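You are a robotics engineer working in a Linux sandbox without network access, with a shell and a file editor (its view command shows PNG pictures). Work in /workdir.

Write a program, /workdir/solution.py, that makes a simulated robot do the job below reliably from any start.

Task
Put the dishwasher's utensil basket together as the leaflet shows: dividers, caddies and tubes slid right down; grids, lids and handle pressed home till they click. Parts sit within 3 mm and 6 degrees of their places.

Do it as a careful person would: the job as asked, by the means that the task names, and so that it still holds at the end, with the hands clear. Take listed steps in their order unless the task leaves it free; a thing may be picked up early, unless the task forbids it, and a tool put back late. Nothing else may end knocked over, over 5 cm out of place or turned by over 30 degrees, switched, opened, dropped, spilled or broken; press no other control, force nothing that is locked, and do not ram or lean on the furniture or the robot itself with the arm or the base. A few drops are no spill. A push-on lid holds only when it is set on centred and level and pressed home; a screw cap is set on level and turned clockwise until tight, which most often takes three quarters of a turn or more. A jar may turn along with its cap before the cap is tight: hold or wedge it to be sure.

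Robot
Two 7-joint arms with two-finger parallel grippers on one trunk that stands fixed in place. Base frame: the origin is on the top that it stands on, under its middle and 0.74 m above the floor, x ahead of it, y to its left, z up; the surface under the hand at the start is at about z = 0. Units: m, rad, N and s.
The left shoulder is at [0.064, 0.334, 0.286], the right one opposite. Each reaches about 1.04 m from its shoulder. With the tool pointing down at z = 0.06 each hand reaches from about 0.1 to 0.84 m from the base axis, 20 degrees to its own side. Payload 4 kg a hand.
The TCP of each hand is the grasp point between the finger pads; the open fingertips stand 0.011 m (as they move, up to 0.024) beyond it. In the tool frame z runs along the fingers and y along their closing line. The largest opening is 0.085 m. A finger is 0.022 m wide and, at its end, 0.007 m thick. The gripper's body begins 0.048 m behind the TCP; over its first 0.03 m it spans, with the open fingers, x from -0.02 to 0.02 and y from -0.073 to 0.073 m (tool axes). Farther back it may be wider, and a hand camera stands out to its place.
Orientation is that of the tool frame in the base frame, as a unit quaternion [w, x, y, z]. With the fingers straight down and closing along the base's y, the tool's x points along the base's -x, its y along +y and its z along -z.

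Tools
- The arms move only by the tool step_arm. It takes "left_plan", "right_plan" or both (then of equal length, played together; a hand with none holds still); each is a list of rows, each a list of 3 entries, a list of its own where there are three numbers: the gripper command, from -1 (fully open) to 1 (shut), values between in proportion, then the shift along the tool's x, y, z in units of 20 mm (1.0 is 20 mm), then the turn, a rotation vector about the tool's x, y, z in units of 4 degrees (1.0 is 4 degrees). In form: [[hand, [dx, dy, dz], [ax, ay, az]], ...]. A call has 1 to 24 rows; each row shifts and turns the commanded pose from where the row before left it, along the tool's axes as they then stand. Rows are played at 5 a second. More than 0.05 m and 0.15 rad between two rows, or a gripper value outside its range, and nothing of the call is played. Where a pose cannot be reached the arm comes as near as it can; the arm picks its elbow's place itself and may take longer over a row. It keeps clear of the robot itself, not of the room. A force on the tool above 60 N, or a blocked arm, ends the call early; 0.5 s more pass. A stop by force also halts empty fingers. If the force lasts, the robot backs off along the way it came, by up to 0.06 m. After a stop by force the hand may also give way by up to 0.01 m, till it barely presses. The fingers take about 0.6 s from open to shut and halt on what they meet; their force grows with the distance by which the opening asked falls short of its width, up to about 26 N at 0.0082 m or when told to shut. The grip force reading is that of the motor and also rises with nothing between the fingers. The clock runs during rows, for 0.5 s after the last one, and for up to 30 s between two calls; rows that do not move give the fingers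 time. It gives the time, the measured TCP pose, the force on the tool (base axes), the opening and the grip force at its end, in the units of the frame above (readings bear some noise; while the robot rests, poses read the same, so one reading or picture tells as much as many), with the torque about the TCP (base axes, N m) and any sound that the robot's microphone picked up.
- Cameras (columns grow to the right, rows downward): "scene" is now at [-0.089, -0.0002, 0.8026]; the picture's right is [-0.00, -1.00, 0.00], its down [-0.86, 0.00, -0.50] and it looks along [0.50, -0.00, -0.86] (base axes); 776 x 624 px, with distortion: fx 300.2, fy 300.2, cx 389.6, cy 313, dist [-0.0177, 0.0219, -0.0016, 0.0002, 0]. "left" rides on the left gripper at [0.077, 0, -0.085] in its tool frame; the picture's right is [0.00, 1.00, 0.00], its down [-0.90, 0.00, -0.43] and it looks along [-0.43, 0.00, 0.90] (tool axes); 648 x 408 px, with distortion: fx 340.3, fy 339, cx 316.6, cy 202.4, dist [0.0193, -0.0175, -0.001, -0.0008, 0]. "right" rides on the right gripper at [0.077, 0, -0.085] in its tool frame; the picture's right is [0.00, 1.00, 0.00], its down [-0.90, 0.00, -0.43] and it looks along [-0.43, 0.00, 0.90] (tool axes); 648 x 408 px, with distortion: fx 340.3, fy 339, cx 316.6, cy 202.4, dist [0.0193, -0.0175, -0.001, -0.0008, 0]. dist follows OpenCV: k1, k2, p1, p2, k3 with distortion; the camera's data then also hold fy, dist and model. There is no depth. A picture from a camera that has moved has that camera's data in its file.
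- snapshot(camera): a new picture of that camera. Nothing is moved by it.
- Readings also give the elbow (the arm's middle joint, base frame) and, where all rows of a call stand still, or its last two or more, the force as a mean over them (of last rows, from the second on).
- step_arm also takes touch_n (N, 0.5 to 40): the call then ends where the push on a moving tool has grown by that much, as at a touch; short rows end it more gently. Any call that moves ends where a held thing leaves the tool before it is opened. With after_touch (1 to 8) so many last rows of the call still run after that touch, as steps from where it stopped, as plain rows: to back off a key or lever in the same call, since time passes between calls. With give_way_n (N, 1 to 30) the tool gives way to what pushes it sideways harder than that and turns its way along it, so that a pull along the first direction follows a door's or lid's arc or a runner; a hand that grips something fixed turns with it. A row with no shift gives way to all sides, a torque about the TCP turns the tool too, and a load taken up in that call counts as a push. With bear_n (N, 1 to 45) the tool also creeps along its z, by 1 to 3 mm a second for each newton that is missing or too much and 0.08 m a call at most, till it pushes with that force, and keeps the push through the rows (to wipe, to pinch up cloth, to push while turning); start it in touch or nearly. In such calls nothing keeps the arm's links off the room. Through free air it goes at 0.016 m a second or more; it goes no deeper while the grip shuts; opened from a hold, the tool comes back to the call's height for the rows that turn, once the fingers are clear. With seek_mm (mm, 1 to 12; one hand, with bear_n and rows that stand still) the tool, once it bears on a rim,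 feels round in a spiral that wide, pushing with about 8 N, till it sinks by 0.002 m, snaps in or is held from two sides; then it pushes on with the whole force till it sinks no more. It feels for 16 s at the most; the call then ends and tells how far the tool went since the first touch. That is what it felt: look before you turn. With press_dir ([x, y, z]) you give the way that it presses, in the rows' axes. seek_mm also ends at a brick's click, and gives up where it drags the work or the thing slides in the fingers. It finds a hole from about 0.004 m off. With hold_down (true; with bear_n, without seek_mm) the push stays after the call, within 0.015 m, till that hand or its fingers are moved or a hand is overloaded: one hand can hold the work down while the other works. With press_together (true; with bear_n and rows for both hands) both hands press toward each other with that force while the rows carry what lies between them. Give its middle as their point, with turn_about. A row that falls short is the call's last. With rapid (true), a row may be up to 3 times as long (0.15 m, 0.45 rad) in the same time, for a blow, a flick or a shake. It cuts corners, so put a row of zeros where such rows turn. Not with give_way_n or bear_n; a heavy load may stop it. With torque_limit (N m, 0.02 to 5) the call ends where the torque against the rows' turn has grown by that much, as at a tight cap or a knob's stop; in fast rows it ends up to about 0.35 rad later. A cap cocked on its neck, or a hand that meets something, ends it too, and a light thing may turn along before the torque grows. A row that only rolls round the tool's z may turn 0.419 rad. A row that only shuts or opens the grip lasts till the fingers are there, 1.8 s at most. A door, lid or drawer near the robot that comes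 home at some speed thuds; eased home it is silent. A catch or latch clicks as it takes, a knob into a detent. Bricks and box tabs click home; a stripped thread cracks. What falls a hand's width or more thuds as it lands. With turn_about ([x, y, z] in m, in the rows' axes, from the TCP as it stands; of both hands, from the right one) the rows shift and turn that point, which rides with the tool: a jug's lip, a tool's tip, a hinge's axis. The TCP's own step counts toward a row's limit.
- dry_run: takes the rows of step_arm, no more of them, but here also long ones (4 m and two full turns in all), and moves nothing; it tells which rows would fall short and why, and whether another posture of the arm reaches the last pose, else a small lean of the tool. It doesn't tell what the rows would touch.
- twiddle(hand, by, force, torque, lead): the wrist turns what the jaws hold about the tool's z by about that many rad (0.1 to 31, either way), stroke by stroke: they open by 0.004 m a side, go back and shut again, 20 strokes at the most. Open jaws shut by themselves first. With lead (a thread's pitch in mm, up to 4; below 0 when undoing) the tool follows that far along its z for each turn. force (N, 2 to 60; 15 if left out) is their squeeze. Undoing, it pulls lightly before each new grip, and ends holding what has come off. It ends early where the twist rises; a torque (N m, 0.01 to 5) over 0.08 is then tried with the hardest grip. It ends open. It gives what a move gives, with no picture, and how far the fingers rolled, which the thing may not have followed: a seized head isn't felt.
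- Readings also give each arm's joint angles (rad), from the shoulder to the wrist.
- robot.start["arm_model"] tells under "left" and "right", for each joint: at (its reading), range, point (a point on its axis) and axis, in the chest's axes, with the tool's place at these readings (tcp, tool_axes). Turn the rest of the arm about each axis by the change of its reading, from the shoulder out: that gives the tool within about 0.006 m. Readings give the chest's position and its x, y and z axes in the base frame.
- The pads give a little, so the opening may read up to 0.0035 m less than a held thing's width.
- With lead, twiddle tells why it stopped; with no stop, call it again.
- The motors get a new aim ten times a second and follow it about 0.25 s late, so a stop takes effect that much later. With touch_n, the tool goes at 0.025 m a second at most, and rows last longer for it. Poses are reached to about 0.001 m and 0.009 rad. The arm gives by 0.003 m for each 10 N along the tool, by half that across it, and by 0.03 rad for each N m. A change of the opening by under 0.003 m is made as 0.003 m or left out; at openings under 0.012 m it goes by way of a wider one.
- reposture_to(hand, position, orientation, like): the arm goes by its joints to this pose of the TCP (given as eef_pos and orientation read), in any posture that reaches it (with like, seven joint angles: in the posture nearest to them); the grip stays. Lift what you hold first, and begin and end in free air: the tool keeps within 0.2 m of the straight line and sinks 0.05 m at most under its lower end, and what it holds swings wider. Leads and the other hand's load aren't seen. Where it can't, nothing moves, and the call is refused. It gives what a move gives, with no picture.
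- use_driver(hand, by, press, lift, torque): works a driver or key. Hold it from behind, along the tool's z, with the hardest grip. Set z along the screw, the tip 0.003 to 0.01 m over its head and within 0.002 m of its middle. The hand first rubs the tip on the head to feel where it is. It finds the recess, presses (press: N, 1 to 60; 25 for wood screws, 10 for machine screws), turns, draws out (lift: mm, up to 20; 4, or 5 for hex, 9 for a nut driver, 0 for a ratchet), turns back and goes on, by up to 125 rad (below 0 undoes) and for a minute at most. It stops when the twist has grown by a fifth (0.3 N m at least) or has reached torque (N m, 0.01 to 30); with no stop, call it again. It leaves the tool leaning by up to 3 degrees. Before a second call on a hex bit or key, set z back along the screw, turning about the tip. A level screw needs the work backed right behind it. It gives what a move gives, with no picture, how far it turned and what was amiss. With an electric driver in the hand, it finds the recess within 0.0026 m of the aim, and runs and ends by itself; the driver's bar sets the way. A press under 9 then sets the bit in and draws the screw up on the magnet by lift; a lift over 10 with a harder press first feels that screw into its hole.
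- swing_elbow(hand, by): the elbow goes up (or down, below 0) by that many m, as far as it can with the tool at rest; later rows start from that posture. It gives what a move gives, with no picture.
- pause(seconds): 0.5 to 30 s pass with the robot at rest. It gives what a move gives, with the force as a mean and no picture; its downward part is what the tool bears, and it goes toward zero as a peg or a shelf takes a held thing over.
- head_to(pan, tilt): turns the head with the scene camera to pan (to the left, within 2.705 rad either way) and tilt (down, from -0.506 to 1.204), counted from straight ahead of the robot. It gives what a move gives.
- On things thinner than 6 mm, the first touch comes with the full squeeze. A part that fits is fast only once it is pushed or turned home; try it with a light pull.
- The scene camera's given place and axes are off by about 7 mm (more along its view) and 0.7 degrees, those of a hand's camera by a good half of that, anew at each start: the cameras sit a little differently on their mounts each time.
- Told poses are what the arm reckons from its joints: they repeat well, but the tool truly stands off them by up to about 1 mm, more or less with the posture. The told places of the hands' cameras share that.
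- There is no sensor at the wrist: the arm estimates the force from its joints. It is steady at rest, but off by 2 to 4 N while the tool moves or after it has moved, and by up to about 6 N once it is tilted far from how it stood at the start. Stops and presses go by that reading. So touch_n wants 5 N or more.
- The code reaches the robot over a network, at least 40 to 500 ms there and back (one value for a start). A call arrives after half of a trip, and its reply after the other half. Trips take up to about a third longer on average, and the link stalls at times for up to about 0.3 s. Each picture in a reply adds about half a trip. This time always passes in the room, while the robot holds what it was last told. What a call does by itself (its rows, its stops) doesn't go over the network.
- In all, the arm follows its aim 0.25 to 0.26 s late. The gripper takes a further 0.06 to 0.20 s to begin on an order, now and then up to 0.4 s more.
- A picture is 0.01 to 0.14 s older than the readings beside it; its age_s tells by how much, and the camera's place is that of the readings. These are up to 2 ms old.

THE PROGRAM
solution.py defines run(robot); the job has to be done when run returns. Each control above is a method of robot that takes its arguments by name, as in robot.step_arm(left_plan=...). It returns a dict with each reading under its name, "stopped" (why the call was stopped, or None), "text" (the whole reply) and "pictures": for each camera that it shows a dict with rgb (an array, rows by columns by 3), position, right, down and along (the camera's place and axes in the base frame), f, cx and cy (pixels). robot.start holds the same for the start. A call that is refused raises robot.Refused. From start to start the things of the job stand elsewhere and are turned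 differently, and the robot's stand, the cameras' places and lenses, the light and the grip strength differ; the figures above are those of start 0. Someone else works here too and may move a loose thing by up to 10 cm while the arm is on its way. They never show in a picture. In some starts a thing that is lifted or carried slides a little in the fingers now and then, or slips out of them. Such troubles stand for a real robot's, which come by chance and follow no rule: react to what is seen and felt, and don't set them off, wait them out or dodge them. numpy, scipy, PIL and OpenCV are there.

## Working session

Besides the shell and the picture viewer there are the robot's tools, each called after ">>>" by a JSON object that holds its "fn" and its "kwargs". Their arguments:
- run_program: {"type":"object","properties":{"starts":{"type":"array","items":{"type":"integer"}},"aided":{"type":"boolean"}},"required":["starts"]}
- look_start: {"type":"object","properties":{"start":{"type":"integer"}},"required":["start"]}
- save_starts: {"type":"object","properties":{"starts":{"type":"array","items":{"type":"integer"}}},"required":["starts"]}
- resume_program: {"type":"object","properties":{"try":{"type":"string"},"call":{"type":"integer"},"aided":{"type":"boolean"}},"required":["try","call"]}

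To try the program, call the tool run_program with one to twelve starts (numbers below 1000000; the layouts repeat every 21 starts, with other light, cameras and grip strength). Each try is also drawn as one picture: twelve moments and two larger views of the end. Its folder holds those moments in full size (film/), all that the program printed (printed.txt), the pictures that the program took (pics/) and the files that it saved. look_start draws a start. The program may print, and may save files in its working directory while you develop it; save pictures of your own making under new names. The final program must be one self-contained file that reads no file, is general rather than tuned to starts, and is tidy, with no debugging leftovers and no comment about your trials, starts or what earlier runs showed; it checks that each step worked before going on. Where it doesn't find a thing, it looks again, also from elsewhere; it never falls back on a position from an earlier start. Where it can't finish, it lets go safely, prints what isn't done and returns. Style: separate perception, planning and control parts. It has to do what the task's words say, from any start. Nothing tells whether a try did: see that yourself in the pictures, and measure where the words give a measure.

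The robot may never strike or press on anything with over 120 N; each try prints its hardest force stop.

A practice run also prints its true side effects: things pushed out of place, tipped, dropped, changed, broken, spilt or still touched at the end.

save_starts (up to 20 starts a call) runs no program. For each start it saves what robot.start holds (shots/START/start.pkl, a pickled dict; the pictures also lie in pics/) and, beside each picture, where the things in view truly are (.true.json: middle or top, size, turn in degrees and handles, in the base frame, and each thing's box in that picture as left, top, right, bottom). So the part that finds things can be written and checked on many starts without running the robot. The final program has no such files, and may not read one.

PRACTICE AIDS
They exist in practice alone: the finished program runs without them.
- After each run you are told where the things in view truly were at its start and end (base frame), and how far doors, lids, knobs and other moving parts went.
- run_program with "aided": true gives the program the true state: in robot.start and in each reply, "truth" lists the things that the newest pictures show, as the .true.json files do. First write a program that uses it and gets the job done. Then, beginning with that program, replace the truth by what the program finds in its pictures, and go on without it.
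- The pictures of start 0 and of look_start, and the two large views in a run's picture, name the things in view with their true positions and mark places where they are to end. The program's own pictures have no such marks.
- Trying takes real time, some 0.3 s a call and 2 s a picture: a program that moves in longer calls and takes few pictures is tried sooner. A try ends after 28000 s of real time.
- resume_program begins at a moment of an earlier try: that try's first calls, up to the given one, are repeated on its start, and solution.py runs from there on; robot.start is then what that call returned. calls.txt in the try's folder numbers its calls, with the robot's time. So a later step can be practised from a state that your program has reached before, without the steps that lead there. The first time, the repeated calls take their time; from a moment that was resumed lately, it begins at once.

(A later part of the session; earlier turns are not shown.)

```bash
cd /workdir; cat dev/src/d_finding.py; cat dev/exp/inject.py; cat dev/cfg.txt
```

```text
from c_vision import *  #DEV


# ======================================================================
# Perception: finding things
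# ======================================================================

RESTING = (4 * MM, 4 * MM, 2 * MM, 0.03, 0.03, 0.08)
STANDING = (3 * MM, 3 * MM, 0.3 * MM, 0.0005, 0.0005, 0.02)
HANGING = (1 * MM, 1 * MM, 0.3 * MM, 0.003, 0.003, 0.02)
REGISTERED = (0.3 * MM,) * 3 + (0.001,) * 3
CALIBRATED = (0.6 * MM,) * 3 + (0.002,) * 3
UNCALIBRATED = (5 * MM,) * 3 + (0.006,) * 3
FAINT, LIKELY, SURE = 0.36, 0.45, 0.66      # qualities of a fit
CLEARLY = 0.06                              # a difference between two of them
STILL = (1.5 * MM, 1.5 * MM, 0.7 * MM, 0.01, 0.01, 0.03)
LYING = (2 * MM,) * 3 + (0.03,) * 3
BOX_FRAME = np.array([point for point in product(np.linspace(0, 1, 7), repeat=3) if np.isin(point, (0, 1)).sum() > 1])


def is_upright(body):
    return body.pose[2, 2] > np.cos(4 * DEG) and body.pose[2, 3] < 8 * MM


def spun(body, vector):
    """The body's pose, turned about its middle."""
    return frame(body.middle) @ turn(*vector) @ frame(-body.middle) @ body.pose


def corners_of(box):
    return np.array([[box[i, 0], box[j, 1], box[k, 2]] for i in (0, 1) for j in (0, 1) for k in (0, 1)])


def resting(shape, tilt=np.eye(4)):
    """The shape tilted and set on the table, its middle over the origin."""
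    lowest = min(apply(tilt, corners_of(box))[:, 2].min() for box in shape.hull)
    return shift(*-apply(tilt, shape.middle)[:2], -lowest) @ tilt


def silhouette(view, solids):
    """A mask of the pixels that these (pose, boxes) cover."""
    mask = np.zeros(view.size[::-1], np.uint8)
    for pose, boxes in solids:
        for box in boxes:
            points = apply(pose, box[0] + BOX_FRAME * (box[1] - box[0]))
            points = points[(points - view.pose[:3, 3]) @ view.pose[:3, 2] > 0.01]
            if len(points):
                cv2.fillConvexPoly(mask, cv2.convexHull((8 * view.project(points)).astype(np.int32)), 1, shift=3)
    return mask.astype(np.float32)


def colour_cast(view, fingers):
    """The warmth and greenness that light and camera add, as seen on the fingers, which are a warm grey."""
    mask = cv2.erode(silhouette(view, [fingers]), np.ones((9, 9))) > 0
    tints = np.log(cv2.GaussianBlur(view.rgb.astype(np.float32), (0, 0), 1.5)[mask] + 0.5) @ TINT_AXES.T
    darker_half = tints[tints[:, 2] <= np.median(tints[:, 2])]
    return 0.76 * np.median(darker_half[:, :2], axis=0) - (0.046, 0.014)


def unexplained(view, known):
    """A mask of the pixels that neither the robot nor a known thing covers."""
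    solids = [(body.pose, body.shape.bounds[None]) for body in known if body.shape is not TRAY]
    return 1 - silhouette(view, [*solids, *view.blinds])


def overlap(views, body, others):
    """How well the body's silhouette matches the patch of its colour, 0 to 1."""
    both, either = 0.0, 1.0
    around = body.shape.bounds + np.array([[-12 * MM], [12 * MM]])
    for view in views:
        weight = silhouette(view, [(body.pose, [around])]) * unexplained(view, [o for o in others if o is not body])
        mask, likeness = silhouette(view, [(body.pose, body.shape.hull)]), view.likeness(body.shape.colours)
        both += (weight * mask * likeness).sum()
        either += (weight * np.maximum(mask, likeness)).sum()
    return both / either


def proposals(views, shape, rest, known, area, count):
    """Places in the area (low and high corner) where the pictures have a patch like the shape."""
    step = np.clip(shape.radius / 8, 5 * MM, 15 * MM)
    xs, ys = (np.arange(low, high, step) for low, high in np.transpose(area))
    cells = np.stack(np.meshgrid(xs, ys, 0.0, indexing="ij"), -1)[:, :, 0]
    inside = apply(rest, shape.face_points)
    around = apply(rest, shape.outline + 3 * step * shape.normals[shape.main].sum(1))
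    around = around[box_distance(apply(inverse(rest), around * (1, 1, 0) + UP * np.clip(
        around[:, 2:], inside[:, 2].min(), inside[:, 2].max())), shape.bounds[None]) > 2 * step]
    levels = np.unique(np.quantile(inside[:, 2], [0.15, 0.4, 0.65, 0.9]).round(2))
    volume = np.zeros((len(levels), *cells.shape[:2], 2), np.float32)
    for view in views:
        mask = unexplained(view, known)
        likeness = view.likeness(shape.colours) * (view.texture if shape.perforated else 1)
        layers = cv2.GaussianBlur(np.dstack([likeness * mask, mask]), (0, 0), 2)
        for layer, level in zip(volume, levels):
            layer += sample(layers, view.project(cells + UP * level)) * view.covers(cells + UP * level)[..., None]
    volume = volume[..., 0] / (volume[..., 1] + 0.3)
    points = np.concatenate([inside, around])
    weights = np.r_[np.full(len(inside), 1 / len(inside)), np.full(len(around), -0.7 / len(around))]
    level_of = np.abs(points[:, 2:] - levels).argmin(1)
    half = int(np.hypot(*points.T[:2]).max() / step) + 2
    heat = np.zeros(cells.shape[:2], np.float32)
    for yaw in range(0, 360, 15):
        kernels = np.zeros((len(levels), 2 * half + 1, 2 * half + 1), np.float32)
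        offsets = np.round(apply(turn(z=yaw * DEG), points)[:, :2] / step).astype(int) + half
        np.add.at(kernels, (level_of, *offsets.T), weights)
        heat = np.maximum(heat, sum(cv2.filter2D(layer, -1, kernel, borderType=cv2.BORDER_CONSTANT)
                                    for layer, kernel in zip(volume, kernels)))
    for _ in range(count):
        best = np.unravel_index(heat.argmax(), heat.shape)
        if heat[best] < 0.12:
            return
        HEAT[0] = heat[best]  #LOG
        yield cells[best]
        heat[np.linalg.norm(cells - cells[best], axis=2) < 0.6 * shape.radius] = 0


def best_views(views, body, others, count):
    points = body.shape.face_points[thinned(np.arange(len(body.shape.face_points)), 300)]
    merits = [in_sight(view, body, points, others).mean() / view.pixel_size(body.middle) for view in views]
    return [views[k] for k in np.argsort(merits)[::-1][:count] if merits[k] > 0.25 * max(merits)]


def share_in_sight(views, body, others):
    """How much of what the best of the views could show of the body it does show."""
    points = body.shape.face_points[thinned(np.arange(len(body.shape.face_points)), 300)]
    eyes = [apply(inverse(body.pose), view.pose[:3, 3]) for view in views]
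    facing = [(~hidden_by(body.shape.bars, eye, points, 0.4 * MM)).sum() for eye in eyes]
    return max(in_sight(view, body, points, others).sum() / (1 + most) for view, most in zip(views, facing))


def quality(views, body, others=()):
    """How well the pictures bear out the body's edges and colour, 0 to 1."""
    share, count = agreement(views, body, others)
    fills = [sample(view.likeness(body.shape.colours), view.project(places)[None])[0]
             for view in views for places in [face_places(view, body, others)] if len(places)]
    if not fills:
        return 0.0
    return share * count / (count + 15) * min(1.0, np.concatenate(fills).mean() / (0.35 if body.shape is TUBE else 0.6))


def fit_alone(views, body, others, spread, view_spread, reaches=(3, 2, 1.5), about=None):
    """Fits one body and tells its quality; the cameras give way for this fit only."""
    poses = [view.pose for view in views]
    play = Play(frame(body.middle) if about is None else about, spread)
    fit(views, {body: play}, others, [view_spread] * len(views), reaches=reaches)
    merit = quality(views, body, others)
    for view, pose in zip(views, poses):
        view.pose = pose
    return merit


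def locate(views, shape, poses, span, others, spread=RESTING, view_spread=CALIBRATED, keep=4, most_views=4):
    """The body that fits best within `span` of one of the poses, and its quality."""
    probe = Body(shape, poses[0])
    views = best_views(views, probe, others, most_views)
    if not views:
        return probe, 0.0
    step = max(span / 5, 2 * MM)
    shifts = lattice_of(step, span, span, 0)
    scores = search(views, probe, poses, shifts, step, others)
    tried, results = [], []
    for row in np.argsort(-scores.max(1)):
        if len(tried) == keep or any(gap_between(poses[row], pose)[1] < 25 * DEG for pose in tried):
            continue
        tried.append(poses[row])
        body = Body(shape, frame(shifts[scores[row].argmax()]) @ poses[row])
        for fine in (step / 2, step / 4)[:1 + (step > 4 * MM)]:
            turned = [spun(body, (0, 0, k * min(fine / shape.radius, 5 * DEG))) for k in range(-2, 3)]
            near = lattice_of(fine, 3 * fine, 3 * fine, 0)
            fine_scores = search(views, body, turned, near, fine, others)
            best_turn, best_shift = np.unravel_index(fine_scores.argmax(), fine_scores.shape)
            body.pose = frame(near[best_shift]) @ turned[best_turn]
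        results.append((body, fit_alone(views, body, others, spread, view_spread, (4, 3, 2, 1.5))))
    return max(results, key=lambda result: result[1] + overlap(views, result[0], others))


def check_turn(views, body, others, **options):
    """Tries the body at all turns about its own axis, since several of them look much alike."""
    poses = [body.pose @ turn(z=yaw * DEG) for yaw in range(0, 360, 10 if body.shape is TUBE else 90)]
    return locate(views, body.shape, poses, 6 * MM, others, most_views=5, **options)


def stands_free(body, others):
    """Whether the body keeps out of the other things and out from under the leaflet."""
    def clashes(other):
        local = apply(inverse(other.pose), body.middle)
        if other.shape is body.shape is TRAY:
            return np.linalg.norm(local) < TRAY.radius
        if other.shape is LEAFLET:
            return local[0] > 0 and abs(local[1]) < 0.21
        inside = box_distance(local[None], other.shape.hull)[0] < 0
        amid = np.linalg.norm(local - other.shape.middle) < 12 * MM
        return (inside or amid) and TRAY not in (body.shape, other.shape)

    return not any(map(clashes, others))


def area_around(point, reach):
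    return np.array([point[:2] - reach, point[:2] + reach])


def find(views, shape, known, area, count, tilt=np.eye(4), yaws=range(0, 360, 10), **options):
    """Up to `count` bodies of the shape that rest in the area and are not known yet."""
    rest, found, doubtful = shift(z=2 * MM * (shape is not BASKET)) @ resting(shape, tilt), [], []
    for place in proposals(views, shape, rest, known, area, 4 + 2 * count):
        poses = [frame(place) @ turn(z=yaw * DEG) @ rest for yaw in yaws]
        body, merit = locate(views, shape, poses, max(0.4 * shape.radius, 16 * MM), [*known, *found], **options)
        if merit > 0.7 * LIKELY and shape in (CADDY, TUBE):
            body, merit = check_turn(views, body, [*known, *found], **options)
        LOG.append((shape.name, np.r_[place[:2], HEAT[0]], merit, body))  #LOG
        if merit > SURE and stands_free(body, [*known, *found]):
            found.append(body)
        elif merit > LIKELY:
            doubtful.append((merit, body))
        if len(found) == count:
            break
    for _, body in sorted(doubtful, key=lambda item: -item[0]):
        if len(found) < count and stands_free(body, [*known, *found]):
            found.append(body)
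    return found


def follow(views, body, others, spread):
    """Where a body is now that has stayed about where it was, and the quality of that."""
    others, best = [other for other in others if other is not body], Body(body.shape, body.pose)
    merit = fit_alone(views, best, others, spread, CALIBRATED, (3, 3, 2, 1.5))
    for span, widest_turn in ((14 * MM, 12), (40 * MM, 30)):
        if merit < SURE:
            poses = [spun(body, (0, 0, yaw * DEG)) for yaw in np.linspace(-widest_turn, widest_turn, 9)]
            farther, farther_merit = locate(views, body.shape, poses, span, others, spread)
            if farther_merit > merit + CLEARLY and stands_free(farther, others):
                best, merit = farther, farther_merit
    return best, merit


def calibrate(views, basket):
    """How a hand's camera really sits on its mount, from views of the basket; None if they disagree."""
    shifts = lattice_of(2 * MM, 18 * MM, 18 * MM, 14 * MM)
    seen = np.concatenate([shifts[search([view], basket, [basket.pose], shifts, 2 * MM)[0].argmax()]
                           for view in views])
    rows = np.vstack([np.hstack([np.eye(3)[:, :2], -view.pose[:3, :3]]) for view in views])
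    weights = np.ones(len(seen))
    for _ in range(6):
        errors = np.linalg.lstsq(rows * weights[:, None], seen * weights, rcond=None)[0]
        weights = 1 / np.hypot(rows @ errors - seen, 1.5 * MM)
    guess = Body(BASKET, shift(*errors[:2]) @ basket.pose)
    for view in views:
        view.pose = view.told @ frame(errors[2:])
    rest = fit(views, {guess: Play(guess.pose, STANDING)}, view_spread=[REGISTERED] * len(views),
               mount_spread=(3 * MM,) * 3 + (0.01,) * 3, reaches=(3, 3, 2, 1.5, 1.5))
    if np.mean([agreement([view], guess)[0] for view in views]) < 0.62:
        return None
    basket.pose = guess.pose
    return frame(errors[2:]) @ rest


def register(views, basket, others):
    """Moves the basket as the first view shows it, and the other cameras till they agree; tells how well they do."""
    shifts = lattice_of(1 * MM, 4 * MM, 4 * MM, 0)
    seen = [shifts[sum(search([view], basket, [basket.pose], shifts, 1 * MM, others, main_only)[0]
                       for main_only in (True, False)).argmax()] for view in views]
    basket.pose = frame(seen[0]) @ basket.pose
    for view, offset in zip(views, seen):
        view.pose = frame(seen[0] - offset) @ view.pose
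    fit(views, {basket: Play(basket.pose, STANDING)}, others, work_spreads(views))
    return agreement(views, basket, others)[0]


def work_spreads(views):
    """How far the working hand's camera and the ones that look on may be off."""
    return [(0.4 * MM,) * 3 + (0.002,) * 3] + [(1 * MM,) * 3 + (0.004,) * 3] * (len(views) - 1)


def turn_basket_right(views, basket):
    """Puts the side with the tubes' channels where the views of the long walls show it."""
    def match(pose):
        offsets = []
        for view in views:
            edges = Edges(view, Body(BASKET, pose), most=4000)
            x, y, z = BASKET.points[edges.index].T
            near_side = y * apply(inverse(pose), view.pose[:3, 3])[1] > 0
            at_channels = (np.abs(np.abs(x) - 52 * MM) < 15 * MM) & (np.abs(y) > 41 * MM) & (z < 62 * MM)
            offsets += list(edges.match(2.0)[near_side & at_channels])
        MATCH.append((np.nan_to_num(np.exp(-np.square(offsets) / 0.8)).mean(), len(offsets)))  #LOG
        return np.nan_to_num(np.exp(-np.square(offsets) / 0.8)).sum() / (len(offsets) + 1)

    views = [view for view in views if abs(unit(view.pose[:3, 3] - basket.middle) @ basket.pose[:3, 1]) > 0.38]
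    basket.pose = max(basket.pose, basket.pose @ turn(z=np.pi), key=match)


def see_in_hand(views, part, held, others):
    """Finds how the part lies between the pads, where it may have slid or turned; tells the quality."""
< truncated lines 292-421 >
...max()

    def support(self, body, others):
        """The mean evidence at the places where the views should show the body."""
        places = [face_places(view, body, others) for view in self.views]
        values = [sample(image, view.project(seen)[None])[0]
                  for view, image, seen in zip(self.views, self.maps, places) if len(seen)]
        return np.concatenate(values).mean() if values else 0.0

    def rule_out(self, body):
        for view, image in zip(self.views, self.maps):
            covered = cv2.dilate(silhouette(view, [(body.pose, body.shape.bounds[None])]), np.ones((9, 9)))
            image[(covered > 0) & (image > 0)] = 0


def look_alikes(shape):
    """Turns after which the shape has much the same silhouette."""
    if shape is TUBE:
        upside_down = shift(z=shape.bounds[1, 2]) @ turn(x=np.pi)
        return [way @ turn(z=yaw * DEG) for way in (np.eye(4), upside_down) for yaw in range(0, 360, 45)]
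    sides = shape.bounds[1] - shape.bounds[0]
    turns = [axes for axes in Rotation.create_group("O").as_matrix().round()
             if np.abs(np.log(np.abs(axes) @ sides / sides)).max() < 0.25 and (shape is CADDY or axes[:, 0].sum() > 0)]
    return [frame(shape.middle, axes) @ frame(-shape.middle) for axes in turns]


def distinct(shape, poses):
    """The poses in which the shape fills another space than in any before them."""
    seen = []
    for pose in poses:
        corners = apply(pose, corners_of(shape.bounds))
        if all(np.linalg.norm(corners[:, None] - other, axis=2).min(1).mean() > 0.25 * shape.radius for other in seen):
            seen.append(corners)
            yield pose


def find_seated(views, shape, home, others):
    """The body that has fallen into its seat by itself, in a list; an empty one if none has."""
    body = Body(shape, home)
    seeing = best_views(views, body, others, 4)
    merit = fit_alone(seeing, body, others, LYING, CALIBRATED) if seeing else 0.0
    note("  seated?", shape.name, round(merit, 2), off_truth(body))  #LOG
    return [body] if merit > (FAINT if shape is DIVIDER else LIKELY + 0.13) and stands_free(body, others) else []


def fit_tumbled(views, shape, pose, others, steps):
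    """Fits a body whose pose is known only roughly, first by its outline; gives it with its merit."""
    body = Body(shape, pose)
    for step in steps:
        poses = [spun(body, vector * step / shape.radius) for vector in (np.zeros(3), *np.eye(3), *-np.eye(3))]
        shifts = lattice_of(step, 2 * step, 2 * step, 2 * step)
        scores = search(views, body, poses, shifts, step, others)
        best_pose, best_shift = np.unravel_index(scores.argmax(), scores.shape)
        body.pose = frame(shifts[best_shift]) @ poses[best_pose]
    fit(views, {body: Play(frame(body.middle), ADRIFT)}, others, reaches=(6, 4, 3), main_only=True)
    return body, fit_alone(views, body, others, LYING, CALIBRATED)


def clearance(body, others):
    """How far the body is from the table or the nearest thing; below zero if it would reach into it."""
    lowest = apply(body.pose, body.shape.outline)[:, 2].min()
    return min(lowest, *(separation(body.pose, body.shape.hull, other.pose, other.shape.hull) for other in others))


def best_fit(views, shape, guesses, others):
    """The body that fits best near one of the first few guesses at its pose, and its merit."""
    def worth(result):
        return result[1] + overlap(views, result[0], others) - 0.15 * (clearance(result[0], others) < -4 * MM)

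    results, turns = [], look_alikes(shape)
    for pose in islice(distinct(shape, guesses), 3):
        for ways, steps in ((turns, (3, 1.5)), (turns[:4], (7, 7, 5, 5, 3, 3, 2, 1.5))):
            results += [fit_tumbled(views, shape, pose @ way, others, np.array(steps) * MM) for way in ways]
            RESULTS[:] = results  #LOG
            body, merit = max(results, key=worth)
            if merit > SURE:
                return body, merit
    return body, merit


def find_tumbled(views, shape, known, area, tries):
    """Bodies of the shape that may lie in the area and are not known yet, one by one with their merits."""
    swarm = Swarm(views, shape, known, area)
    for _ in range(tries):
        guesses, score = swarm.settle()
        seeing = best_views(views, Body(shape, guesses[0]), known, 4)
        if score < 0.08 or not seeing:
            return
        body, merit = best_fit(seeing, shape, guesses, known)
        support, gap = swarm.support(body, known), clearance(body, known)
        LOG.append((support, guesses, list(RESULTS)))  #LOG
        note("  tumbled", shape.name, round(score, 2), round(support, 2), round(merit, 2), np.round(body.middle, 3), round(np.degrees(np.arccos(body.pose[2, 2]))), round(gap / MM), off_truth(body))  #LOG
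        is_new = all(np.linalg.norm(body.middle - piece.middle) > 8 * MM for piece in seated_pieces(known))
        may_be = is_new and gap > -5 * MM and (support > 0.12 if merit > SURE else support > 0.25 and gap < 8 * MM)
        swarm.rule_out(body if may_be and merit > LIKELY else Body(shape, guesses[0]))
        if merit > FAINT and (may_be or is_new and support > 0.45):
            yield body, merit if may_be else FAINT


# ======================================================================
# Perception: a divider by its holes, where its colour doesn't set it off
# ======================================================================

HOLE_PLACES = np.array(list(product([0.0], *(np.mean(spans, axis=1) for spans in DIVIDER_HOLES.values()))))
HOLE_PITCH = np.ptp(HOLE_PLACES[[0, len(DIVIDER_HOLES["z"]) + 1]], axis=0)


def hole_grids(view):
    """Sets of dark patches in rows and columns: their numbers along both, and their rays."""
    _, _, stats, centres = cv2.connectedComponentsWithStats((view.hollows > 0.45).astype(np.uint8), connectivity=4)
    small = (stats[:, cv2.CC_STAT_AREA] > 4) & (stats[:, cv2.CC_STAT_AREA] < 250)
    centres, sizes = centres[small], np.log(stats[small, cv2.CC_STAT_AREA])
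    tree, taken, cells = cKDTree(centres), np.zeros(len(centres), bool), lattice_of(1, 8, 8)
    terms = np.column_stack([np.ones(len(cells)), cells, cells ** 2, cells.prod(1)])
    for seed, centre in enumerate(centres if len(centres) > 8 else ()):
        first, *steps = centres[tree.query(centre, 9)[1][1:]] - centre
        second = next((step for step in steps if abs(unit(step) @ unit(first)) < 0.8), None)
        if taken[seed] or second is None or np.linalg.norm(second) > 30:
            continue
        expected, matched = centre + cells @ (first, second), ~cells.any(1)
        for _ in range(10):
            misses, nearest = tree.query(expected)
            adjoining = np.abs(cells[:, None] - cells[matched]).sum(2).min(1) < 2
            alike = np.abs(sizes[nearest] - sizes[seed]) < 0.9
            matched = adjoining & alike & (misses < 0.15 * np.linalg.norm(first) + 0.6)
            if matched.sum() < 4:
                break
            normal = terms[matched].T @ terms[matched] + np.diag([1e-6] * 3 + [10] * 3)
            expected = terms @ np.linalg.solve(normal, terms[matched].T @ centres[nearest[matched]])
        if matched.sum() > 8 and taken[nearest[matched]].mean() < 0.7:
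            taken[nearest[matched]] = True
            yield cells[matched], view.rays(centres[nearest[matched]])


def through_known_holes(view, rays, known):
    """The share of the rays that pass through a hole in the first known plate they meet."""
    def distances(body, boxes):
        camera = inverse(body.pose) @ view.pose
        enter, leave = ray_spans(camera[:3, 3], unit(rays) @ camera[:3, :3].T, boxes)
        return np.where(enter < leave, enter, 9.0).min(1)

    plates, bars = np.min([(distances(body, body.shape.hull), distances(body, body.shape.bars))
                           for body in known if body.shape.perforated], axis=0)
    return (bars > plates + 3 * MM).mean()


def hole_planes(views, view, cells, rays):
    """Where the holes would lie if they were a divider's: how well the other views agree, a frame, the holes in it."""
    for shear, order in product((0, 1, -1), (1, -1)):
        numbers = (cells + np.outer(cells[:, 1], (shear, 0)))[:, ::order]
        spots = np.column_stack([np.zeros(len(cells)), numbers - np.median(numbers, axis=0).round()]) * HOLE_PITCH
        _, turns, places, _ = cv2.solvePnPGeneric(spots, rays[:, :2].copy(), np.eye(3), None, flags=cv2.SOLVEPNP_IPPE)
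        for vector, place in zip(turns, places):
            plane = view.pose @ frame(place.ravel(), rotation(vector))
            shifts = np.outer(np.linspace(-0.06, 0.06, 25), plane[:3, 3] - view.pose[:3, 3])
            scores = np.zeros(len(shifts))
            for other in [other for other in views if other is not view]:
                on_holes, on_bars = (sample(other.hollows, other.project(apply(plane, points) + shifts[:, None]))
                                     for points in (spots, spots + HOLE_PITCH / 2))
                scores += np.maximum(0, (on_holes - on_bars).sum(1)) / (len(spots) + 20)
            yield scores.max(), frame(shifts[scores.argmax()]) @ plane, spots


def fit_on_holes(views, plane, spots, others):
    """The divider that fits best with its holes at these spots of the plane, and its quality."""
    places = [way @ frame(-hole) for way in (np.eye(4), turn(x=np.pi)) for hole in HOLE_PLACES]
    places = [place for place in places if (cKDTree(apply(place, HOLE_PLACES)).query(spots)[0] < 1 * MM).mean() > 0.8
              and clearance(Body(DIVIDER, plane @ place), others) > -10 * MM]
    body = Body(DIVIDER, plane @ places[0] if places else plane)
    views = places and best_views(views, body, others, 4)
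    if not views:
        return body, 0.0
    scores = search(views, body, [plane @ place for place in places], lattice_of(*[2 * MM] * 4), 2 * MM, others)
    place = places[scores.max(1).argmax()]
    body.pose = plane @ place
    fit_alone(views, body, others, (3 * MM,) * 3 + (0.08,) * 3, CALIBRATED)
    body = max((Body(DIVIDER, body.pose @ inverse(place) @ other_place) for other_place in places),
               key=lambda guess: quality(views, guess, others) + agreement(views, guess, others, True)[0]
               + min(0.0, clearance(guess, others)) / (30 * MM))
    return body, fit_alone(views, body, others, LYING, CALIBRATED)


def find_by_holes(views, known, area, count):
    """Up to `count` dividers in the area that are not known yet."""
    guesses = [guess for view in views for cells, rays in hole_grids(view)
               if through_known_holes(view, rays, known) < 0.8 for guess in hole_planes(views, view, cells, rays)]
    low, high, found = (*area[0], -8 * MM), (*area[1], 0.17), []
    guesses = [guess for guess in guesses if np.all((low < guess[1][:3, 3]) & (guess[1][:3, 3] < high))]
    for _, plane, spots in sorted(guesses, key=lambda guess: -guess[0])[:10]:
        others = [*known, *found]
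        if len(found) < count and stands_free(Body(DIVIDER, plane @ frame(-DIVIDER.middle)), others):
            body, merit = fit_on_holes(views, plane, spots, others)
            if merit > LIKELY: note("  by holes", round(merit, 2), np.round(body.middle, 3), round(clearance(body, others) / MM), off_truth(body))  #LOG
            if merit > SURE and clearance(body, others) > -4 * MM and stands_free(body, others):
                found.append(body)
    return found
LOG=[];RESULTS=[];HEAT=[0];MATCH=[];note=off_truth=lambda *a: None  #LOG
CFG = eval(open('/workdir/dev/cfg.txt').read())
_call = Arm.call
INJ = dict(load=None, left=-1, done=set())
def _inject(self, control, **arguments):
    if self.load is not None and self.load.shape.name != 'basket':
        if 'rng' not in INJ: INJ['rng'] = np.random.default_rng(int(STATE['job'].world.basket.middle[0] * 1e3) + CFG['seed'])
        if INJ['load'] is not self.load:
            INJ['from'] = self.load.middle; INJ['load'] = self.load; w = STATE['job'].world; key = sum(s.part is not None for s in w.seats) + 13 - len(w.seats)
            INJ['left'] = INJ['rng'].integers(*CFG.get('when', (1, 11))) if key not in INJ['done'] and INJ['rng'].uniform() < CFG['prob'].get(self.load.shape.name, CFG['prob']['default']) else -1
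            INJ['done'].add(key)
        INJ['left'] -= 1
        if INJ['left'] == 0:
            row = lambda c: {f'{self.name}_plan': [[c, [0, 0, 0], [0, 0, 0]]] * 3}
            self.aim = self.pose
            if CFG.get('to'):
                job, r = STATE['job'], INJ['rng']; b = job.world.basket; kind = CFG['to'][r.integers(len(CFG['to']))]
                place = {'in': lambda: apply(b.pose, (r.uniform(-0.07, 0.07), r.uniform(-0.02, 0.02), 0)), 'rim': lambda: apply(b.pose, (r.uniform(-0.12, 0.12), r.uniform(-0.06, 0.06), 0)),
                         'way': lambda: b.middle + r.uniform(0.2, 1) * (INJ['from'] - b.middle) + r.normal(0, 0.02, 3), 'mast': lambda: np.array([r.uniform(0.1, 0.16), r.uniform(-0.15, 0.2), 0])}[kind]()
                to = frame((*place[:2], 0.14 + self.load.middle[2] - Solid(self.load.pose, self.load.shape.bounds).low[2])) @ turn(z=r.uniform(-0.6, 0.6)) @ frame(-self.load.middle) @ self.aim
                with suppress(Trouble): job.pilot.make_way_for(self); job.pilot.travel(self, to)
                note('INJECT at', kind)
                if self.load is None: return _call(self, 'pause', seconds=0.5)
            elif self.load.shape.name in CFG.get('aim', ()):
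                b, r = STATE['job'].world.basket, INJ['rng']; off = b.middle - self.load.middle
                if np.hypot(*off[:2]) < 0.2:
                    to = frame(self.load.middle + off * (1, 1, 0) * r.uniform(0.4, 1) + UP * 0.025) @ turn(z=r.uniform(-0.7, 0.7)) @ frame(-self.load.middle) @ self.aim
                    self.move(shift(z=0.025) @ self.aim, to)
            self.robot.step_arm(**row(float(np.clip(1 - 2 * (self.grip.width + 8 * MM) / WIDEST, -1, 1)))); self.robot.step_arm(**row(self.command))
            STATE['calls'] += 2
            note('INJECT', self.load.shape.name, np.round(self.load.middle, 3))
            control, arguments = 'pause', dict(seconds=0.5); self.aim = self.pose
    return _call(self, control, **arguments)
Arm.call = _inject
def experiment(job):
    w = job.world
    job.scout.first_look()
    with suppress(Trouble): job.make_room()
    for name in CFG.get('skip', ()):
        w.seats = [s for s in w.seats if s.shape.name != name]
    while w.next_seats() and w.next_seats()[0].shape.name != CFG.get('until'):
        try:
            job.fill_one_seat()
        except (Trouble, GivenUp) as reason:
            note('GIVEN UP', reason)
            shape = w.next_seats()[0].shape
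            w.seats = [s for s in w.seats if s.part or not (s.shape is shape or s.on and not s.on.part)]
            if any(a.load for a in job.arms): break
    job.finish()
dict(seed=31, prob={'default':0.25, 'divider':0, 'caddy':0.6, 'tube':0.5, 'handle':0.5}, when=(2,8), to=('way','way','way','rim'))
```

```bash
cd /workdir; cat dev/src/i_arm.py; cat dev/src/g_routes.py
```

```text
from h_ways import *  #DEV


# ======================================================================
# Control: one arm
# ======================================================================

TOUCH = 8.0


class Trouble(Exception):
    """A step didn't work at this place; the job looks there and tries anew."""

    def __init__(self, text, place=None):
        super().__init__(text)
        self.place = place


class Arm:
    def __init__(self, robot, readings, name):
        self.robot, self.readings, self.name = robot, readings, name
        chest = frame(readings["chest position"], np.transpose(readings["chest axes"]))
        self.kinematics = Kinematics(readings["arm_model"][name], chest)
        self.load, self.grip = None, None       # the body in the fingers, and how it is held
        self.command, self.clicked = -1.0, False
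        self.mount, self.camera, self.casts = np.eye(4), np.eye(4), []
        told = self.picture().told
        self.aim, self.camera = self.pose, inverse(self.pose) @ told

    def read(self, key):
        return np.array(self.readings[f"{self.name}_{key}"])

    @property
    def pose(self):
        return frame(self.read("eef_pos"), Rotation.from_quat(np.roll(self.read("orientation"), -1)).as_matrix())

    @property
    def joints(self):
        return self.read("joint angles")

    @property
    def opening(self):
        return float(self.read("opening"))

    @property
    def held(self):
        """The load's pose in the tool frame."""
        return inverse(self.grip.pose)

    def has_between_pads(self, width):
        return max(0.4 * width, width - 6 * MM) < self.opening < width + 3 * MM

    def call(self, control, **arguments):
        """Runs one of the robot's controls; tells why it stopped short, or None."""
        reply = getattr(self.robot, control)(**arguments)
        self.readings.update(reply)
        self.clicked |= any(sound in str(reply.get("heard")) for sound in ("snap", "click"))
        note_reply(self, control, arguments, reply)  #LOG
        if reply["stopped"]:
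            self.aim = self.pose
        if self.load:
            self.load.pose = self.pose @ self.held
            if self.opening < self.grip.width and not self.has_between_pads(self.grip.width):
                lost, self.load = self.load, None
                raise Slipped(lost)
        return reply["stopped"]

    def play(self, rows, **options):
        return self.call("step_arm", **{f"{self.name}_plan": rows}, **options)

    def move(self, *goals, stride=25 * MM, **options):
        """Goes straight from goal to goal; tells why it stopped short, or None."""
        poses = [self.aim]
        for goal in goals:
            start = poses[-1]
            distance, angle = gap_between(start, goal)
            count = int(max(distance, angle * 0.2) / stride - 1e-6) + 1
            poses += [blend(start, goal, (k + 1) / count) for k in range(count)]
        steps = [inverse(before) @ after for before, after in zip(poses, poses[1:])]
        rows = [[self.command, (step[:3, 3] / 0.02).tolist(), (rotation_vector(step) / (4 * DEG)).tolist()]
                for step in steps]
        for first in range(0, len(rows), 24):
            self.aim = poses[min(first + 24, len(rows))]
            stopped = self.play(rows[first:first + 24], **options)
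            if stopped:
                return stopped
        return None

    def feel(self, *goals, stride=5 * MM, touch=TOUCH):
        """Like move, but slowly and only up to a touch."""
        return self.move(*goals, stride=stride, touch_n=touch)

    def rise(self, height, **options):
        return self.move(shift(z=height) @ self.aim, **options)

    def swing(self, joints, goal):
        """Goes by the joints to the goal; tells why it stopped short, or None."""
        orientation = np.roll(Rotation.from_matrix(goal[:3, :3]).as_quat(), 1)
        start, self.aim = self.aim, goal
        try:
            return self.call("reposture_to", hand=self.name, position=goal[:3, 3].tolist(),
                             orientation=orientation.tolist(), like=joints.tolist())
        except self.robot.Refused as refusal:
            note("refused", refusal)  #LOG
            self.aim = start
            return str(refusal)

    def set_fingers(self, opening):
        command = float(np.clip(1 - 2 * opening / WIDEST, -1, 1))
        if command != self.command:
            self.command = command
            self.play([[command, [0, 0, 0], [0, 0, 0]]] * 3)

    def press(self, limit):
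        """Pushes down, from a touch, till a click or that force, and eases off again; gives the lowest pose."""
        start, depth = self.aim, 0.0
        while not self.clicked and abs(self.read("ft_force")[2]) < limit and depth < 24 * MM:
            depth += 2 * MM
            self.rise(-2 * MM, stride=1 * MM)
        lowest = self.pose
        self.move(shift(z=2 * MM) @ start, stride=4 * MM)
        return lowest

    def picture(self):
        self.call("pause", seconds=0.5)
        reply = self.robot.snapshot(camera=self.name)
        view = View(reply["pictures"][self.name], self.mount)
        view.tool = view.told @ inverse(self.camera)
        note_picture(self, reply, view)  #LOG
        return view


class Slipped(Trouble):
    def __init__(self, body):
        super().__init__(f"the {body.shape.name} slipped out of the fingers", body.middle * (1, 1, 0))
        self.body = body


# ======================================================================
# Control: getting about
# ======================================================================

class Pilot:
    def __init__(self, space):
        self.space = space

    def travel(self, arm, goal):
        """Takes the hand up, across and down to the goal."""
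        distance, angle = gap_between(arm.aim, goal)
        if not (distance < 0.05 and angle < 0.25 and self.space.goes_straight(arm, goal)):
            self.swing_to(arm, self.space.raised(arm, goal))
            self.ensure_room(arm, goal)
        for _ in range(2):
            if np.allclose(arm.aim, goal) or not arm.feel(goal, touch=10.0):
                break
        distance, angle = gap_between(arm.pose, goal)
        if distance > 5 * MM or angle > 3 * DEG:
            arm.rise(20 * MM)
            raise Trouble(f"the {arm.name} hand was held up on its way", goal[:3, 3])

    def swing_to(self, arm, goal):
        lifted = self.space.raised(arm, arm.aim, arm.joints)
        if lifted is not arm.aim:
            arm.move(lifted)
        for pieces in (1, 2, 5):
            route = self.space.route(arm, goal)
            note_route(arm, route)  #LOG
            if route is None:
                break
            legs = zip([arm.joints, *route], route)
            route = [joints for ends in legs for joints in np.linspace(*ends, pieces + 1)[1:]]
            poses = [*(arm.kinematics.forward(joints)[0] for joints in route[:-1]), goal]
            if not any(map(arm.swing, route, poses)):
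                return
        raise Trouble(f"the {arm.name} arm finds no way to its goal")

    def ensure_room(self, arm, goal, without=()):
        """Turns down a goal that has shifted since it was planned, if the arm would now meet something there."""
        obstacles = [TABLE, MAST, *self.space.thing_solids(without)]
        joints = arm.kinematics.solve(goal, arm.joints)
        note_room(self.space, arm, joints, obstacles)  #LOG
        if joints is not None and not self.space.stands_clear(arm, joints, obstacles, arm.opening, -6 * MM):
            raise Trouble(f"the {arm.name} arm has no room at its goal")

    def park(self, arm):
        if gap_between(arm.aim, park_pose(arm))[0] > 0.01:
            self.travel(arm, park_pose(arm))

    def make_way_for(self, arm):
        """Parks the other arm; if this one hems that in, this one first."""
        other = self.space.other(arm)
        try:
            self.park(other)
        except Slipped:
            raise
        except Trouble:
            self.park(arm)
            self.park(other)

    def picture(self, arm):
        """A picture from where the hand is, with the robot's own parts marked as hiding."""
        view, other = arm.picture(), self.space.other(arm)
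        view.blinds = [(view.tool, finger_boxes(arm.opening)), (other.pose, hand_boxes(other.opening))]
        view.blinds += [(solid.pose, solid.boxes) for solid in (MAST, *map(base_solid, self.space.arms))]
        view.blinds += [link for each in self.space.arms for link in each.kinematics.links(each.joints)]
        if not arm.load:
            arm.casts.append(colour_cast(view, view.blinds[0]))
        view.cast = np.median(arm.casts, axis=0)
        return view

    def picture_from(self, arm, pose):
        self.travel(arm, pose)
        return self.picture(arm)
from f_world import *  #DEV


# ======================================================================
# Planning: keeping clear
# ======================================================================

CARRY_HEIGHT = 0.135


class Solid:
    """Boxes at a pose, and the room to leave around them."""

    def __init__(self, pose, boxes, margin=0.0):
        self.pose, self.boxes, self.margin = pose, np.reshape(boxes, (-1, 2, 3)), margin
        middles = apply(pose, self.boxes.mean(1))
        halves = (self.boxes[:, 1] - self.boxes[:, 0]) / 2 @ np.abs(pose[:3, :3]).T
        self.low, self.high = (middles - halves).min(0), (middles + halves).max(0)

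    def gap(self, other):
        return separation(self.pose, self.boxes, other.pose, other.boxes)

    def meets(self, other, extra=0.0):
        margin = self.margin + other.margin + extra
        return max((self.low - other.high).max(), (other.low - self.high).max()) < margin and self.gap(other) < margin


def clear(solids, obstacles, extra=0.0):
    return not any(solid.meets(obstacle, extra) for solid in solids for obstacle in obstacles)


TABLE = Solid(np.eye(4), block(2000, 2000, (-50, 0)), 1 * MM)
MAST = Solid(np.eye(4), block((-130, 70), 45, (0, 850)), 8 * MM)
UNSURVEYED = [Solid(np.eye(4), block(2000, 2000, (0, 170))), Solid(np.eye(4), block((630, 2000), 2000, (0, 270)))]


def hand_solids(arm, tool, opening=None):
    """The hand and what it holds; with an opening given, the empty hand."""
    solids = [Solid(tool, hand_boxes(arm.opening if opening is None else opening))]
    if arm.load and opening is None:
        solids.append(Solid(tool @ arm.held, arm.load.shape.bounds))
    return solids


def arm_solids(arm, joints, opening=None, margin=0.0):
    solids = [Solid(*link) for link in arm.kinematics.links(joints)]
    solids += hand_solids(arm, arm.kinematics.forward(joints)[0], opening)
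    for solid in solids:
        solid.margin = margin
    return solids


def base_solid(arm):
    return Solid(frame(arm.kinematics.shoulder * (1, 1, 0)), block(46, 46, (0, 335)), 10 * MM)


def park_pose(arm):
    side = np.sign(arm.kinematics.shoulder[1])
    return shift(0.27, 0.6 * side, 0.41 if arm.load else 0.31) @ turn(z=-side * 130 * DEG) @ DOWN


def look_pose(arm, target, azimuth, elevation, distance):
    """The tool's pose that has its camera look at the target from this direction, past the fingers."""
    eye = target + distance * rotation((0, 0, azimuth)) @ rotation((0, -elevation, 0))[:, 0]
    return frame(eye) @ turn(z=azimuth + np.pi) @ turn(y=elevation - 70 * DEG) @ DOWN @ frame(-arm.camera[:3, 3])


def swing_legs(kinematics, start, end):
    """A swing cut into legs in which the tool keeps near the straight line."""
    places = np.array([kinematics.forward(joints)[0][:3, 3] for joints in np.linspace(start, end, 9)])
    straying = np.linalg.norm(places - np.linspace(places[0], places[-1], 9), axis=1).max()
    if straying < 0.18 and places[:, 2].min() > places[[0, -1], 2].min() - 0.04:
        return [end]
    return swing_legs(kinematics, start, (start + end) / 2) + swing_legs(kinematics, (start + end) / 2, end)


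class Space:
    """Where the arms can be and go."""

    def __init__(self, world, arms):
        self.world, self.arms = world, arms
        self.unknown = UNSURVEYED
        self.random = np.random.default_rng(0)

    def other(self, arm):
        return next(other for other in self.arms if other is not arm)

    def thing_solids(self, without=()):
        held = [arm.load for arm in self.arms]
        solids = [Solid(body.pose, body.shape.hull, 2.5 * MM) for body in self.world.things
                  if body not in without and body not in held]
        for leaflet in self.world.loose(LEAFLET):
            behind = frame(leaflet.pose[:3, 3]) @ turn(z=heading(leaflet.pose))
            solids += [Solid(leaflet.pose, block((0, 60), 210, (0, 297)), 6 * MM),
                       Solid(behind, block((190, 900), 2000, (0, 2000)))]
        return solids

    def obstacles(self, arm, without=(), parked=False, berth=25 * MM):
        """All that the arm has to keep clear of; the other arm where it is, or parked."""
        other = self.other(arm)
        joints = other.kinematics.solve(park_pose(other)) if parked else other.joints
        return [TABLE, MAST, base_solid(other), *arm_solids(other, joints, margin=berth),
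                *self.unknown, *self.thing_solids(without)]

    @staticmethod
    def stands_clear(arm, joints, obstacles, opening=None, extra=0.0, own_base=None):
        solids = arm_solids(arm, joints, opening)
        return clear(solids, obstacles, extra) and clear(solids[2:], [own_base or base_solid(arm), solids[0]], extra)

    def reachable(self, arm, pose, obstacles):
        joints = arm.kinematics.solve(pose)
        return joints is not None and self.stands_clear(arm, joints, obstacles, extra=8 * MM)

    def effort(self, arm, poses, obstacles, opening=None):
        """How awkward it is for the arm to go through these poses; infinite if it can't."""
        joints, worst = None, 0.0
        for pose in poses:
            joints = arm.kinematics.solve(pose, joints)
            if joints is None or not self.stands_clear(arm, joints, obstacles, opening):
                return np.inf
            tightness = 10 * max(0.0, 0.15 - arm.kinematics.room(joints)) + 4 * max(0.0, 0.9 - abs(joints[3]))
            worst = max(worst, tightness + 3 * abs(joints[2]))
        return worst

    @staticmethod
    def raised(arm, pose, near=None):
        """The pose moved up till the hand and its load are at carrying height, or as far as it reaches."""
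        for rise in np.arange(CARRY_HEIGHT - min(solid.low[2] for solid in hand_solids(arm, pose)), 1 * MM, -10 * MM):
            if arm.kinematics.solve(shift(z=rise) @ pose, near) is not None:
                return shift(z=rise) @ pose
        return pose

    def goes_straight(self, arm, goal):
        obstacles = self.obstacles(arm, berth=2 * MM)
        postures = [arm.kinematics.solve(blend(arm.aim, goal, share), arm.joints) for share in (0.25, 0.5, 0.75, 1)]
        return all(joints is not None and self.stands_clear(arm, joints, obstacles) for joints in postures)

    def route(self, arm, goal):
        """Postures to swing through, the last of them at the goal; None if no way is found."""
        start, end = arm.joints, arm.kinematics.solve(goal)
        obstacles, base, solids = list(map(copy, self.obstacles(arm))), base_solid(arm), arm_solids(arm, start)
        for solid, obstacle in (*product(solids, obstacles), *product(solids[2:], [base])):
            if solid.meets(obstacle):
                obstacle.margin = solid.gap(obstacle)

        def is_free(joints):
            way_gone = min(np.abs(joints - start).max(), np.abs(joints - end).max())
            extra = min(40 * MM * way_gone - 2 * MM, 10 * MM)
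            return self.stands_clear(arm, joints, obstacles, extra=extra, own_base=base)

        def joins(first, second):
            count = 2 + int(np.abs(second - first).max() / 0.04)
            return all(map(is_free, self.random.permutation(np.linspace(first, second, count))))

        if end is None or not is_free(end):
            return None
        path = [start, end] if joins(start, end) else self.detour(arm, start, end, is_free, joins)
        return path and [leg for ends in zip(path, path[1:]) for leg in swing_legs(arm.kinematics, *ends)]

    def detour(self, arm, start, end, is_free, joins, count=300):
        """Grows paths from both ends through postures near the direct swing, till they meet."""
        noise = self.random.normal(0, (0.5, 0.3, 0.15, 0.4, 0.3, 0.4, 0.5), (count, 7))
        shares = self.random.uniform(0, 1, (count, 1))
        trees = [[start]], [[end]]
        for via in start + shares * (end - start) + noise * np.linspace(0.2, 1.6, count)[:, None]:
            if arm.kinematics.room(via) < 0.04 or not is_free(via):
                continue
            nearest = [[root, *sorted(rest, key=lambda path: np.abs(path[-1] - via).max())[:2]]
                       for root, *rest in trees]
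            paths = [next(([*path, via] for path in tried if joins(path[-1], via)), None) for tried in nearest]
            if all(paths):
                return paths[0] + paths[1][-2::-1]
            for tree, path in zip(trees, paths):
                tree += [path] if path else []
        return None

    def viewpoint(self, arm, target, azimuth, elevation, distance):
        """A pose from which the arm's camera sees the target from about this direction, or None."""
        obstacles = self.obstacles(arm)
        changes = sorted(product((0, 15, -15, 30, -30, 45, -45), (0, 10, -10, 20)), key=np.linalg.norm)
        poses = (look_pose(arm, target, azimuth + aside * DEG, elevation + higher * DEG, distance)
                 for aside, higher in changes)
        return next((pose for pose in poses if self.reachable(arm, pose, obstacles)), None)

    def watch_poses(self, arm, points, lowest):
        """Poses from which this arm's camera sees the points while the other hand works down to `lowest`."""
        worker = self.other(arm)
        blockers = [*self.thing_solids(), Solid(worker.pose, hand_boxes(worker.opening))]
        closing, options = np.arctan2(*worker.pose[1::-1, 1]), []
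        for turned, elevation, distance in product(np.radians(range(0, 360, 15)), (32, 42), (0.3, 0.37)):
            pose = look_pose(arm, points.mean(0), closing + turned, elevation * DEG, distance)
            eye = (pose @ arm.camera)[:3, 3]
            hidden = np.any([hidden_by(solid.boxes, apply(inverse(solid.pose), eye),
                                       apply(inverse(solid.pose), points), 1 * MM) for solid in blockers], axis=0)
            own_side = unit(eye - points.mean(0)) @ unit(arm.kinematics.shoulder - worker.kinematics.shoulder)
            cost = hidden.mean() + 0.4 * np.sin(turned) ** 2 - 0.15 * own_side + elevation / 200 + distance
            if hidden.mean() < 0.7:
                options.append((cost, pose))
        obstacles = self.obstacles(arm)
        for share in (0.5, 1):
            joints = worker.kinematics.solve(blend(worker.pose, lowest, share), worker.joints)
            obstacles += [] if joints is None else arm_solids(worker, joints, margin=25 * MM)
        options.sort(key=lambda option: option[0])
        return (pose for _, pose in options if self.reachable(arm, pose, obstacles))

    def openness(self, spots, others):
        """How good these places on the table are to work at: with room around them, and before the robot."""
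        solids = [*others, MAST, *map(base_solid, self.arms)]
        room = np.min([box_distance(apply(inverse(solid.pose), spots + UP * height), solid.boxes)
                       for solid in solids for height in (8 * MM, 40 * MM)], axis=0)
        return np.minimum(room, 0.1) - 0.25 * np.linalg.norm(spots - (0.28, 0.04, 0), axis=1)

    def open_spots(self, without):
        spots, others = lattice_of(0.03, 0.15, 0.3, 0) + (0.3, 0, 0), self.thing_solids(without)
        if self.world.basket not in without:
            others.append(Solid(self.world.basket.pose, block(165, (-80, 50), (0, 100))))
        return spots[np.argsort(-self.openness(spots, others))[:4]]
```

```bash
cd /workdir; ls runs/057_start57; cat runs/057_start57/calls.txt | awk '{print $1,$2,$4,$5,$6,$7}' | grep -v pause | sed -n 150,300p | column -c 200 | head -80; cat dev/sheet.py; cat dev/exp/resume.py; cat dev/exp/log.py
```

```text
calls.txt
film
film.png
pics
printed.txt
solution.py
import sys,glob,os,cv2,numpy as np
d,lo,hi=sys.argv[1],int(sys.argv[2]),int(sys.argv[3]); w=int(sys.argv[4]) if len(sys.argv)>4 else 216; out=sys.argv[5] if len(sys.argv)>5 else '/tmp/o.png'
S=[l.split() for l in open(f'/workdir/runs/{d}/calls.txt') if l.split()[3]=='snapshot']
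fs=sorted((f for f in glob.glob(f'/workdir/runs/{d}/pics/*.png') if not os.path.basename(f).startswith('000')),key=lambda f:int(os.path.basename(f).split('_')[0]))
h=w*408//648; ims=[]
for k,(f,l) in list(enumerate(zip(fs,S)))[lo:hi]:
    im=cv2.resize(cv2.imread(f)[::-1,::-1],(w,h),interpolation=cv2.INTER_AREA); b=os.path.basename(f)
    for c,t in (((0,0,0),3),((255,255,255),1)): cv2.putText(im,f'#{k} {b[:5]} c{l[0]} {l[1]}s',(2,12),0,0.4,c,t)
    ims.append(im)
c=1728//w
while len(ims)%c: ims.append(ims[0]*0)
cv2.imwrite(out,np.vstack([np.hstack(ims[i:i+c]) for i in range(0,len(ims),c)]))
def restore(robot, run, st, k):
    d = pickle.load(open(f'/workdir/runs/{run:03d}_start{st}/shots.pkl', 'rb')); s = d['shots'][k]
    start = dict(robot.start); start['arm_model'] = d['model']
    start.update(robot.pause(seconds=0.5)); robot.start = start
    job = STATE['job'] = Job(robot); w = job.world
    by = {x.name: x for x in (BASKET, DIVIDER, HANDLE, CADDY, TUBE, SPOON_GRID, FORK_GRID, LID, TRAY, LEAFLET)}
    w.things = [Body(by[n], p.copy()) for n, p in s['world']]; w.basket = w.things[0]
    for seat, f in zip(w.seats, s['seats']):
        if f and HANDLING[seat.shape].railed:
            seat.part = min([b for b in w.things if b.shape.name == seat.shape.name], key=lambda b: np.linalg.norm(b.pose[:3, 3] - (w.basket.pose @ seat.pose)[:3, 3]))
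        elif f:
            p = Body(seat.shape, w.host(seat).pose @ seat.pose); w.things.append(p); w.fill(seat, p)
    for arm in job.arms:
        arm.mount = [x['mount'] for x in d['shots'] if x['cam'] == arm.name][-1]
        arm.casts = [x['cast'] for x in d['shots'] if x['cam'] == arm.name and 'cast' in x][-3:]
        arm.command = float(np.clip(1 - 2 * arm.opening / WIDEST, -1, 1))
    job.space.unknown = []; job.scout.first_look = lambda: None
    job.scout.azimuth = s.get('azimuth', 0)
    return job
def run(robot):
    np.set_printoptions(suppress=True, linewidth=200)
    try:
        RES = eval(open('/workdir/dev/resume.txt').read())
        job = restore(robot, *RES[:3])
        if len(RES) > 3: job.doubtful_place = np.array(RES[3])
        if 'INJ' in globals(): INJ['done'].add(sum(s.part is not None for s in job.world.seats))
        experiment(job)
    except Exception:
        note(traceback.format_exc()); print(traceback.format_exc()[-400:])
    finally:
        pickle.dump(dict(shots=SH, model=robot.start['arm_model']), open('shots.pkl', 'wb'))
import pickle, time, traceback
SH = []; TRUTH = {}; STATE = dict(t=0.0, calls=0)
LOGF = None
NAMES = {'divider': 'basket divider', 'handle': 'basket handle', 'caddy lid': 'caddy lid', 'tube': 'chopstick tube', 'fork grid': 'fork grid', 'spoon grid': 'spoon grid', 'caddy': 'side caddy', 'basket': 'utensil basket'}
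def tw(a, b):
    t = twist_between(a, b); return np.round(np.r_[t[:3] / MM, t[3:] / DEG], 1)
def note(*a):
    global LOGF
    if LOGF is None: LOGF = open('log.txt', 'w')
    print(f"{STATE['t']:6.1f} c{STATE['calls']} p{len(SH) - 1}", *a, file=LOGF, flush=True)
def note_reply(arm, control, arguments, reply):
    STATE['t'] = reply.get('time_s', STATE['t']); STATE['calls'] += 1
    if reply.get('heard') and reply['heard'] != 'snap': note('   heard', reply['heard'])
    s = reply['stopped']
    if s and 'changed by as much as was asked' not in s: note('   stopped', control, s[:160], arm.read('ft_force'))
    elif not s and hasattr(arm, 'aim'):
        d, a = gap_between(arm.aim, arm.pose)
        if (d > 3 * MM or a > 1.5 * DEG) and abs(arm.read('ft_force')[2]) < 6: note('   short', arm.name, control, tw(arm.aim, arm.pose), np.round(arm.joints, 2), reply['text'][:0])
def note_picture(arm, reply, view):
    STATE['calls'] += 1
    d = dict(reply['pictures'][arm.name]); d['rgb'] = cv2.imencode('.png', d['rgb'])[1]
    d.update(cam=arm.name, truth=reply.get('truth'), tool=view.tool, opening=arm.opening, mount=arm.mount, held=arm.held if arm.load else None, seats=[(s.part is not None) for s in STATE['job'].world.seats] if 'job' in STATE else [], load=arm.load and arm.load.shape.name,
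             joints={k: arm.readings[k + '_joint angles'] for k in ('left', 'right')}, openings={k: arm.readings[k + '_opening'] for k in ('left', 'right')},
             world=[(b.shape.name, b.pose) for b in STATE['job'].world.things] if 'job' in STATE else [], t=STATE['t'])
    if getattr(arm, 'casts', None): d['cast'] = np.median(arm.casts, axis=0)
    SH.append(d)
    if reply.get('truth'): STATE['truth'] = reply['truth']
def off_truth(body):
    c = [t for t in STATE.get('truth', []) if t['name'] == NAMES.get(body.shape.name)]
    if not c: return ''
    t = min(c, key=lambda t: np.linalg.norm(t['centre'] - body.middle))
    y = wrap(heading(body.pose) - t['yaw'] * DEG) / DEG
    if body.shape.name not in ('basket', 'caddy', 'tube'): y = (y + 90) % 180 - 90
    return f"truth{np.round(np.r_[(body.middle - t['centre']) / MM, y], 1).tolist()} tilt {t['tilt']}"
def note_world(world):
    note('world', ' '.join(f"{b.shape.name}({b.middle[0]/MM:.0f},{b.middle[1]/MM:.0f},{b.middle[2]/MM:.0f}|{heading(b.pose)/DEG:.0f})" for b in world.things))
def note_pick(pick):
    note('==', pick.part.shape.name, pick.arm.name, 'from', np.round(pick.part.middle, 3), 'seat' if pick.grip.seating else f'PINCH{pick.grip.width / MM:.0f}', 'lean', round(np.degrees(np.arccos(min(1, -(pick.part.pose @ pick.grip.pose)[2, 2])))), 'cost', round(pick.cost, 1))
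def note_placing(p):
    note('  ->', 'LAY' if not p else 'seat' if p.seat else 'HANDOVER' if p.taking else 'STOPOVER', p and np.round(p.goal[:3, 3], 3), p and round(heading(p.goal) / DEG), p and round(p.cost, 1))
def note_room(space, arm, joints, obstacles):
    if joints is None: return note('  room: no ik')
    solids = arm_solids(arm, joints, arm.opening)
    gap = min(s.gap(o) - o.margin for s in solids for o in obstacles)
    if gap < -2.5 * MM: note('  room', round(gap / MM, 1), arm.load and arm.load.shape.name)
def note_route(arm, route):
    if not route or len(route) > 1: note('  route', arm.name, route and len(route))
def run(robot):
    np.set_printoptions(suppress=True, linewidth=200)
    t0 = time.process_time()
    try:
        STATE['job'] = Job(robot); experiment(STATE['job'])
    except Exception:
        note(traceback.format_exc()); print(traceback.format_exc()[-400:])
    finally:
        note('cpu', round(time.process_time() - t0))
        pickle.dump(dict(shots=SH, model=robot.start['arm_model']), open('shots.pkl', 'wb'))
def experiment(job): job.run()bash: column: command not found
```

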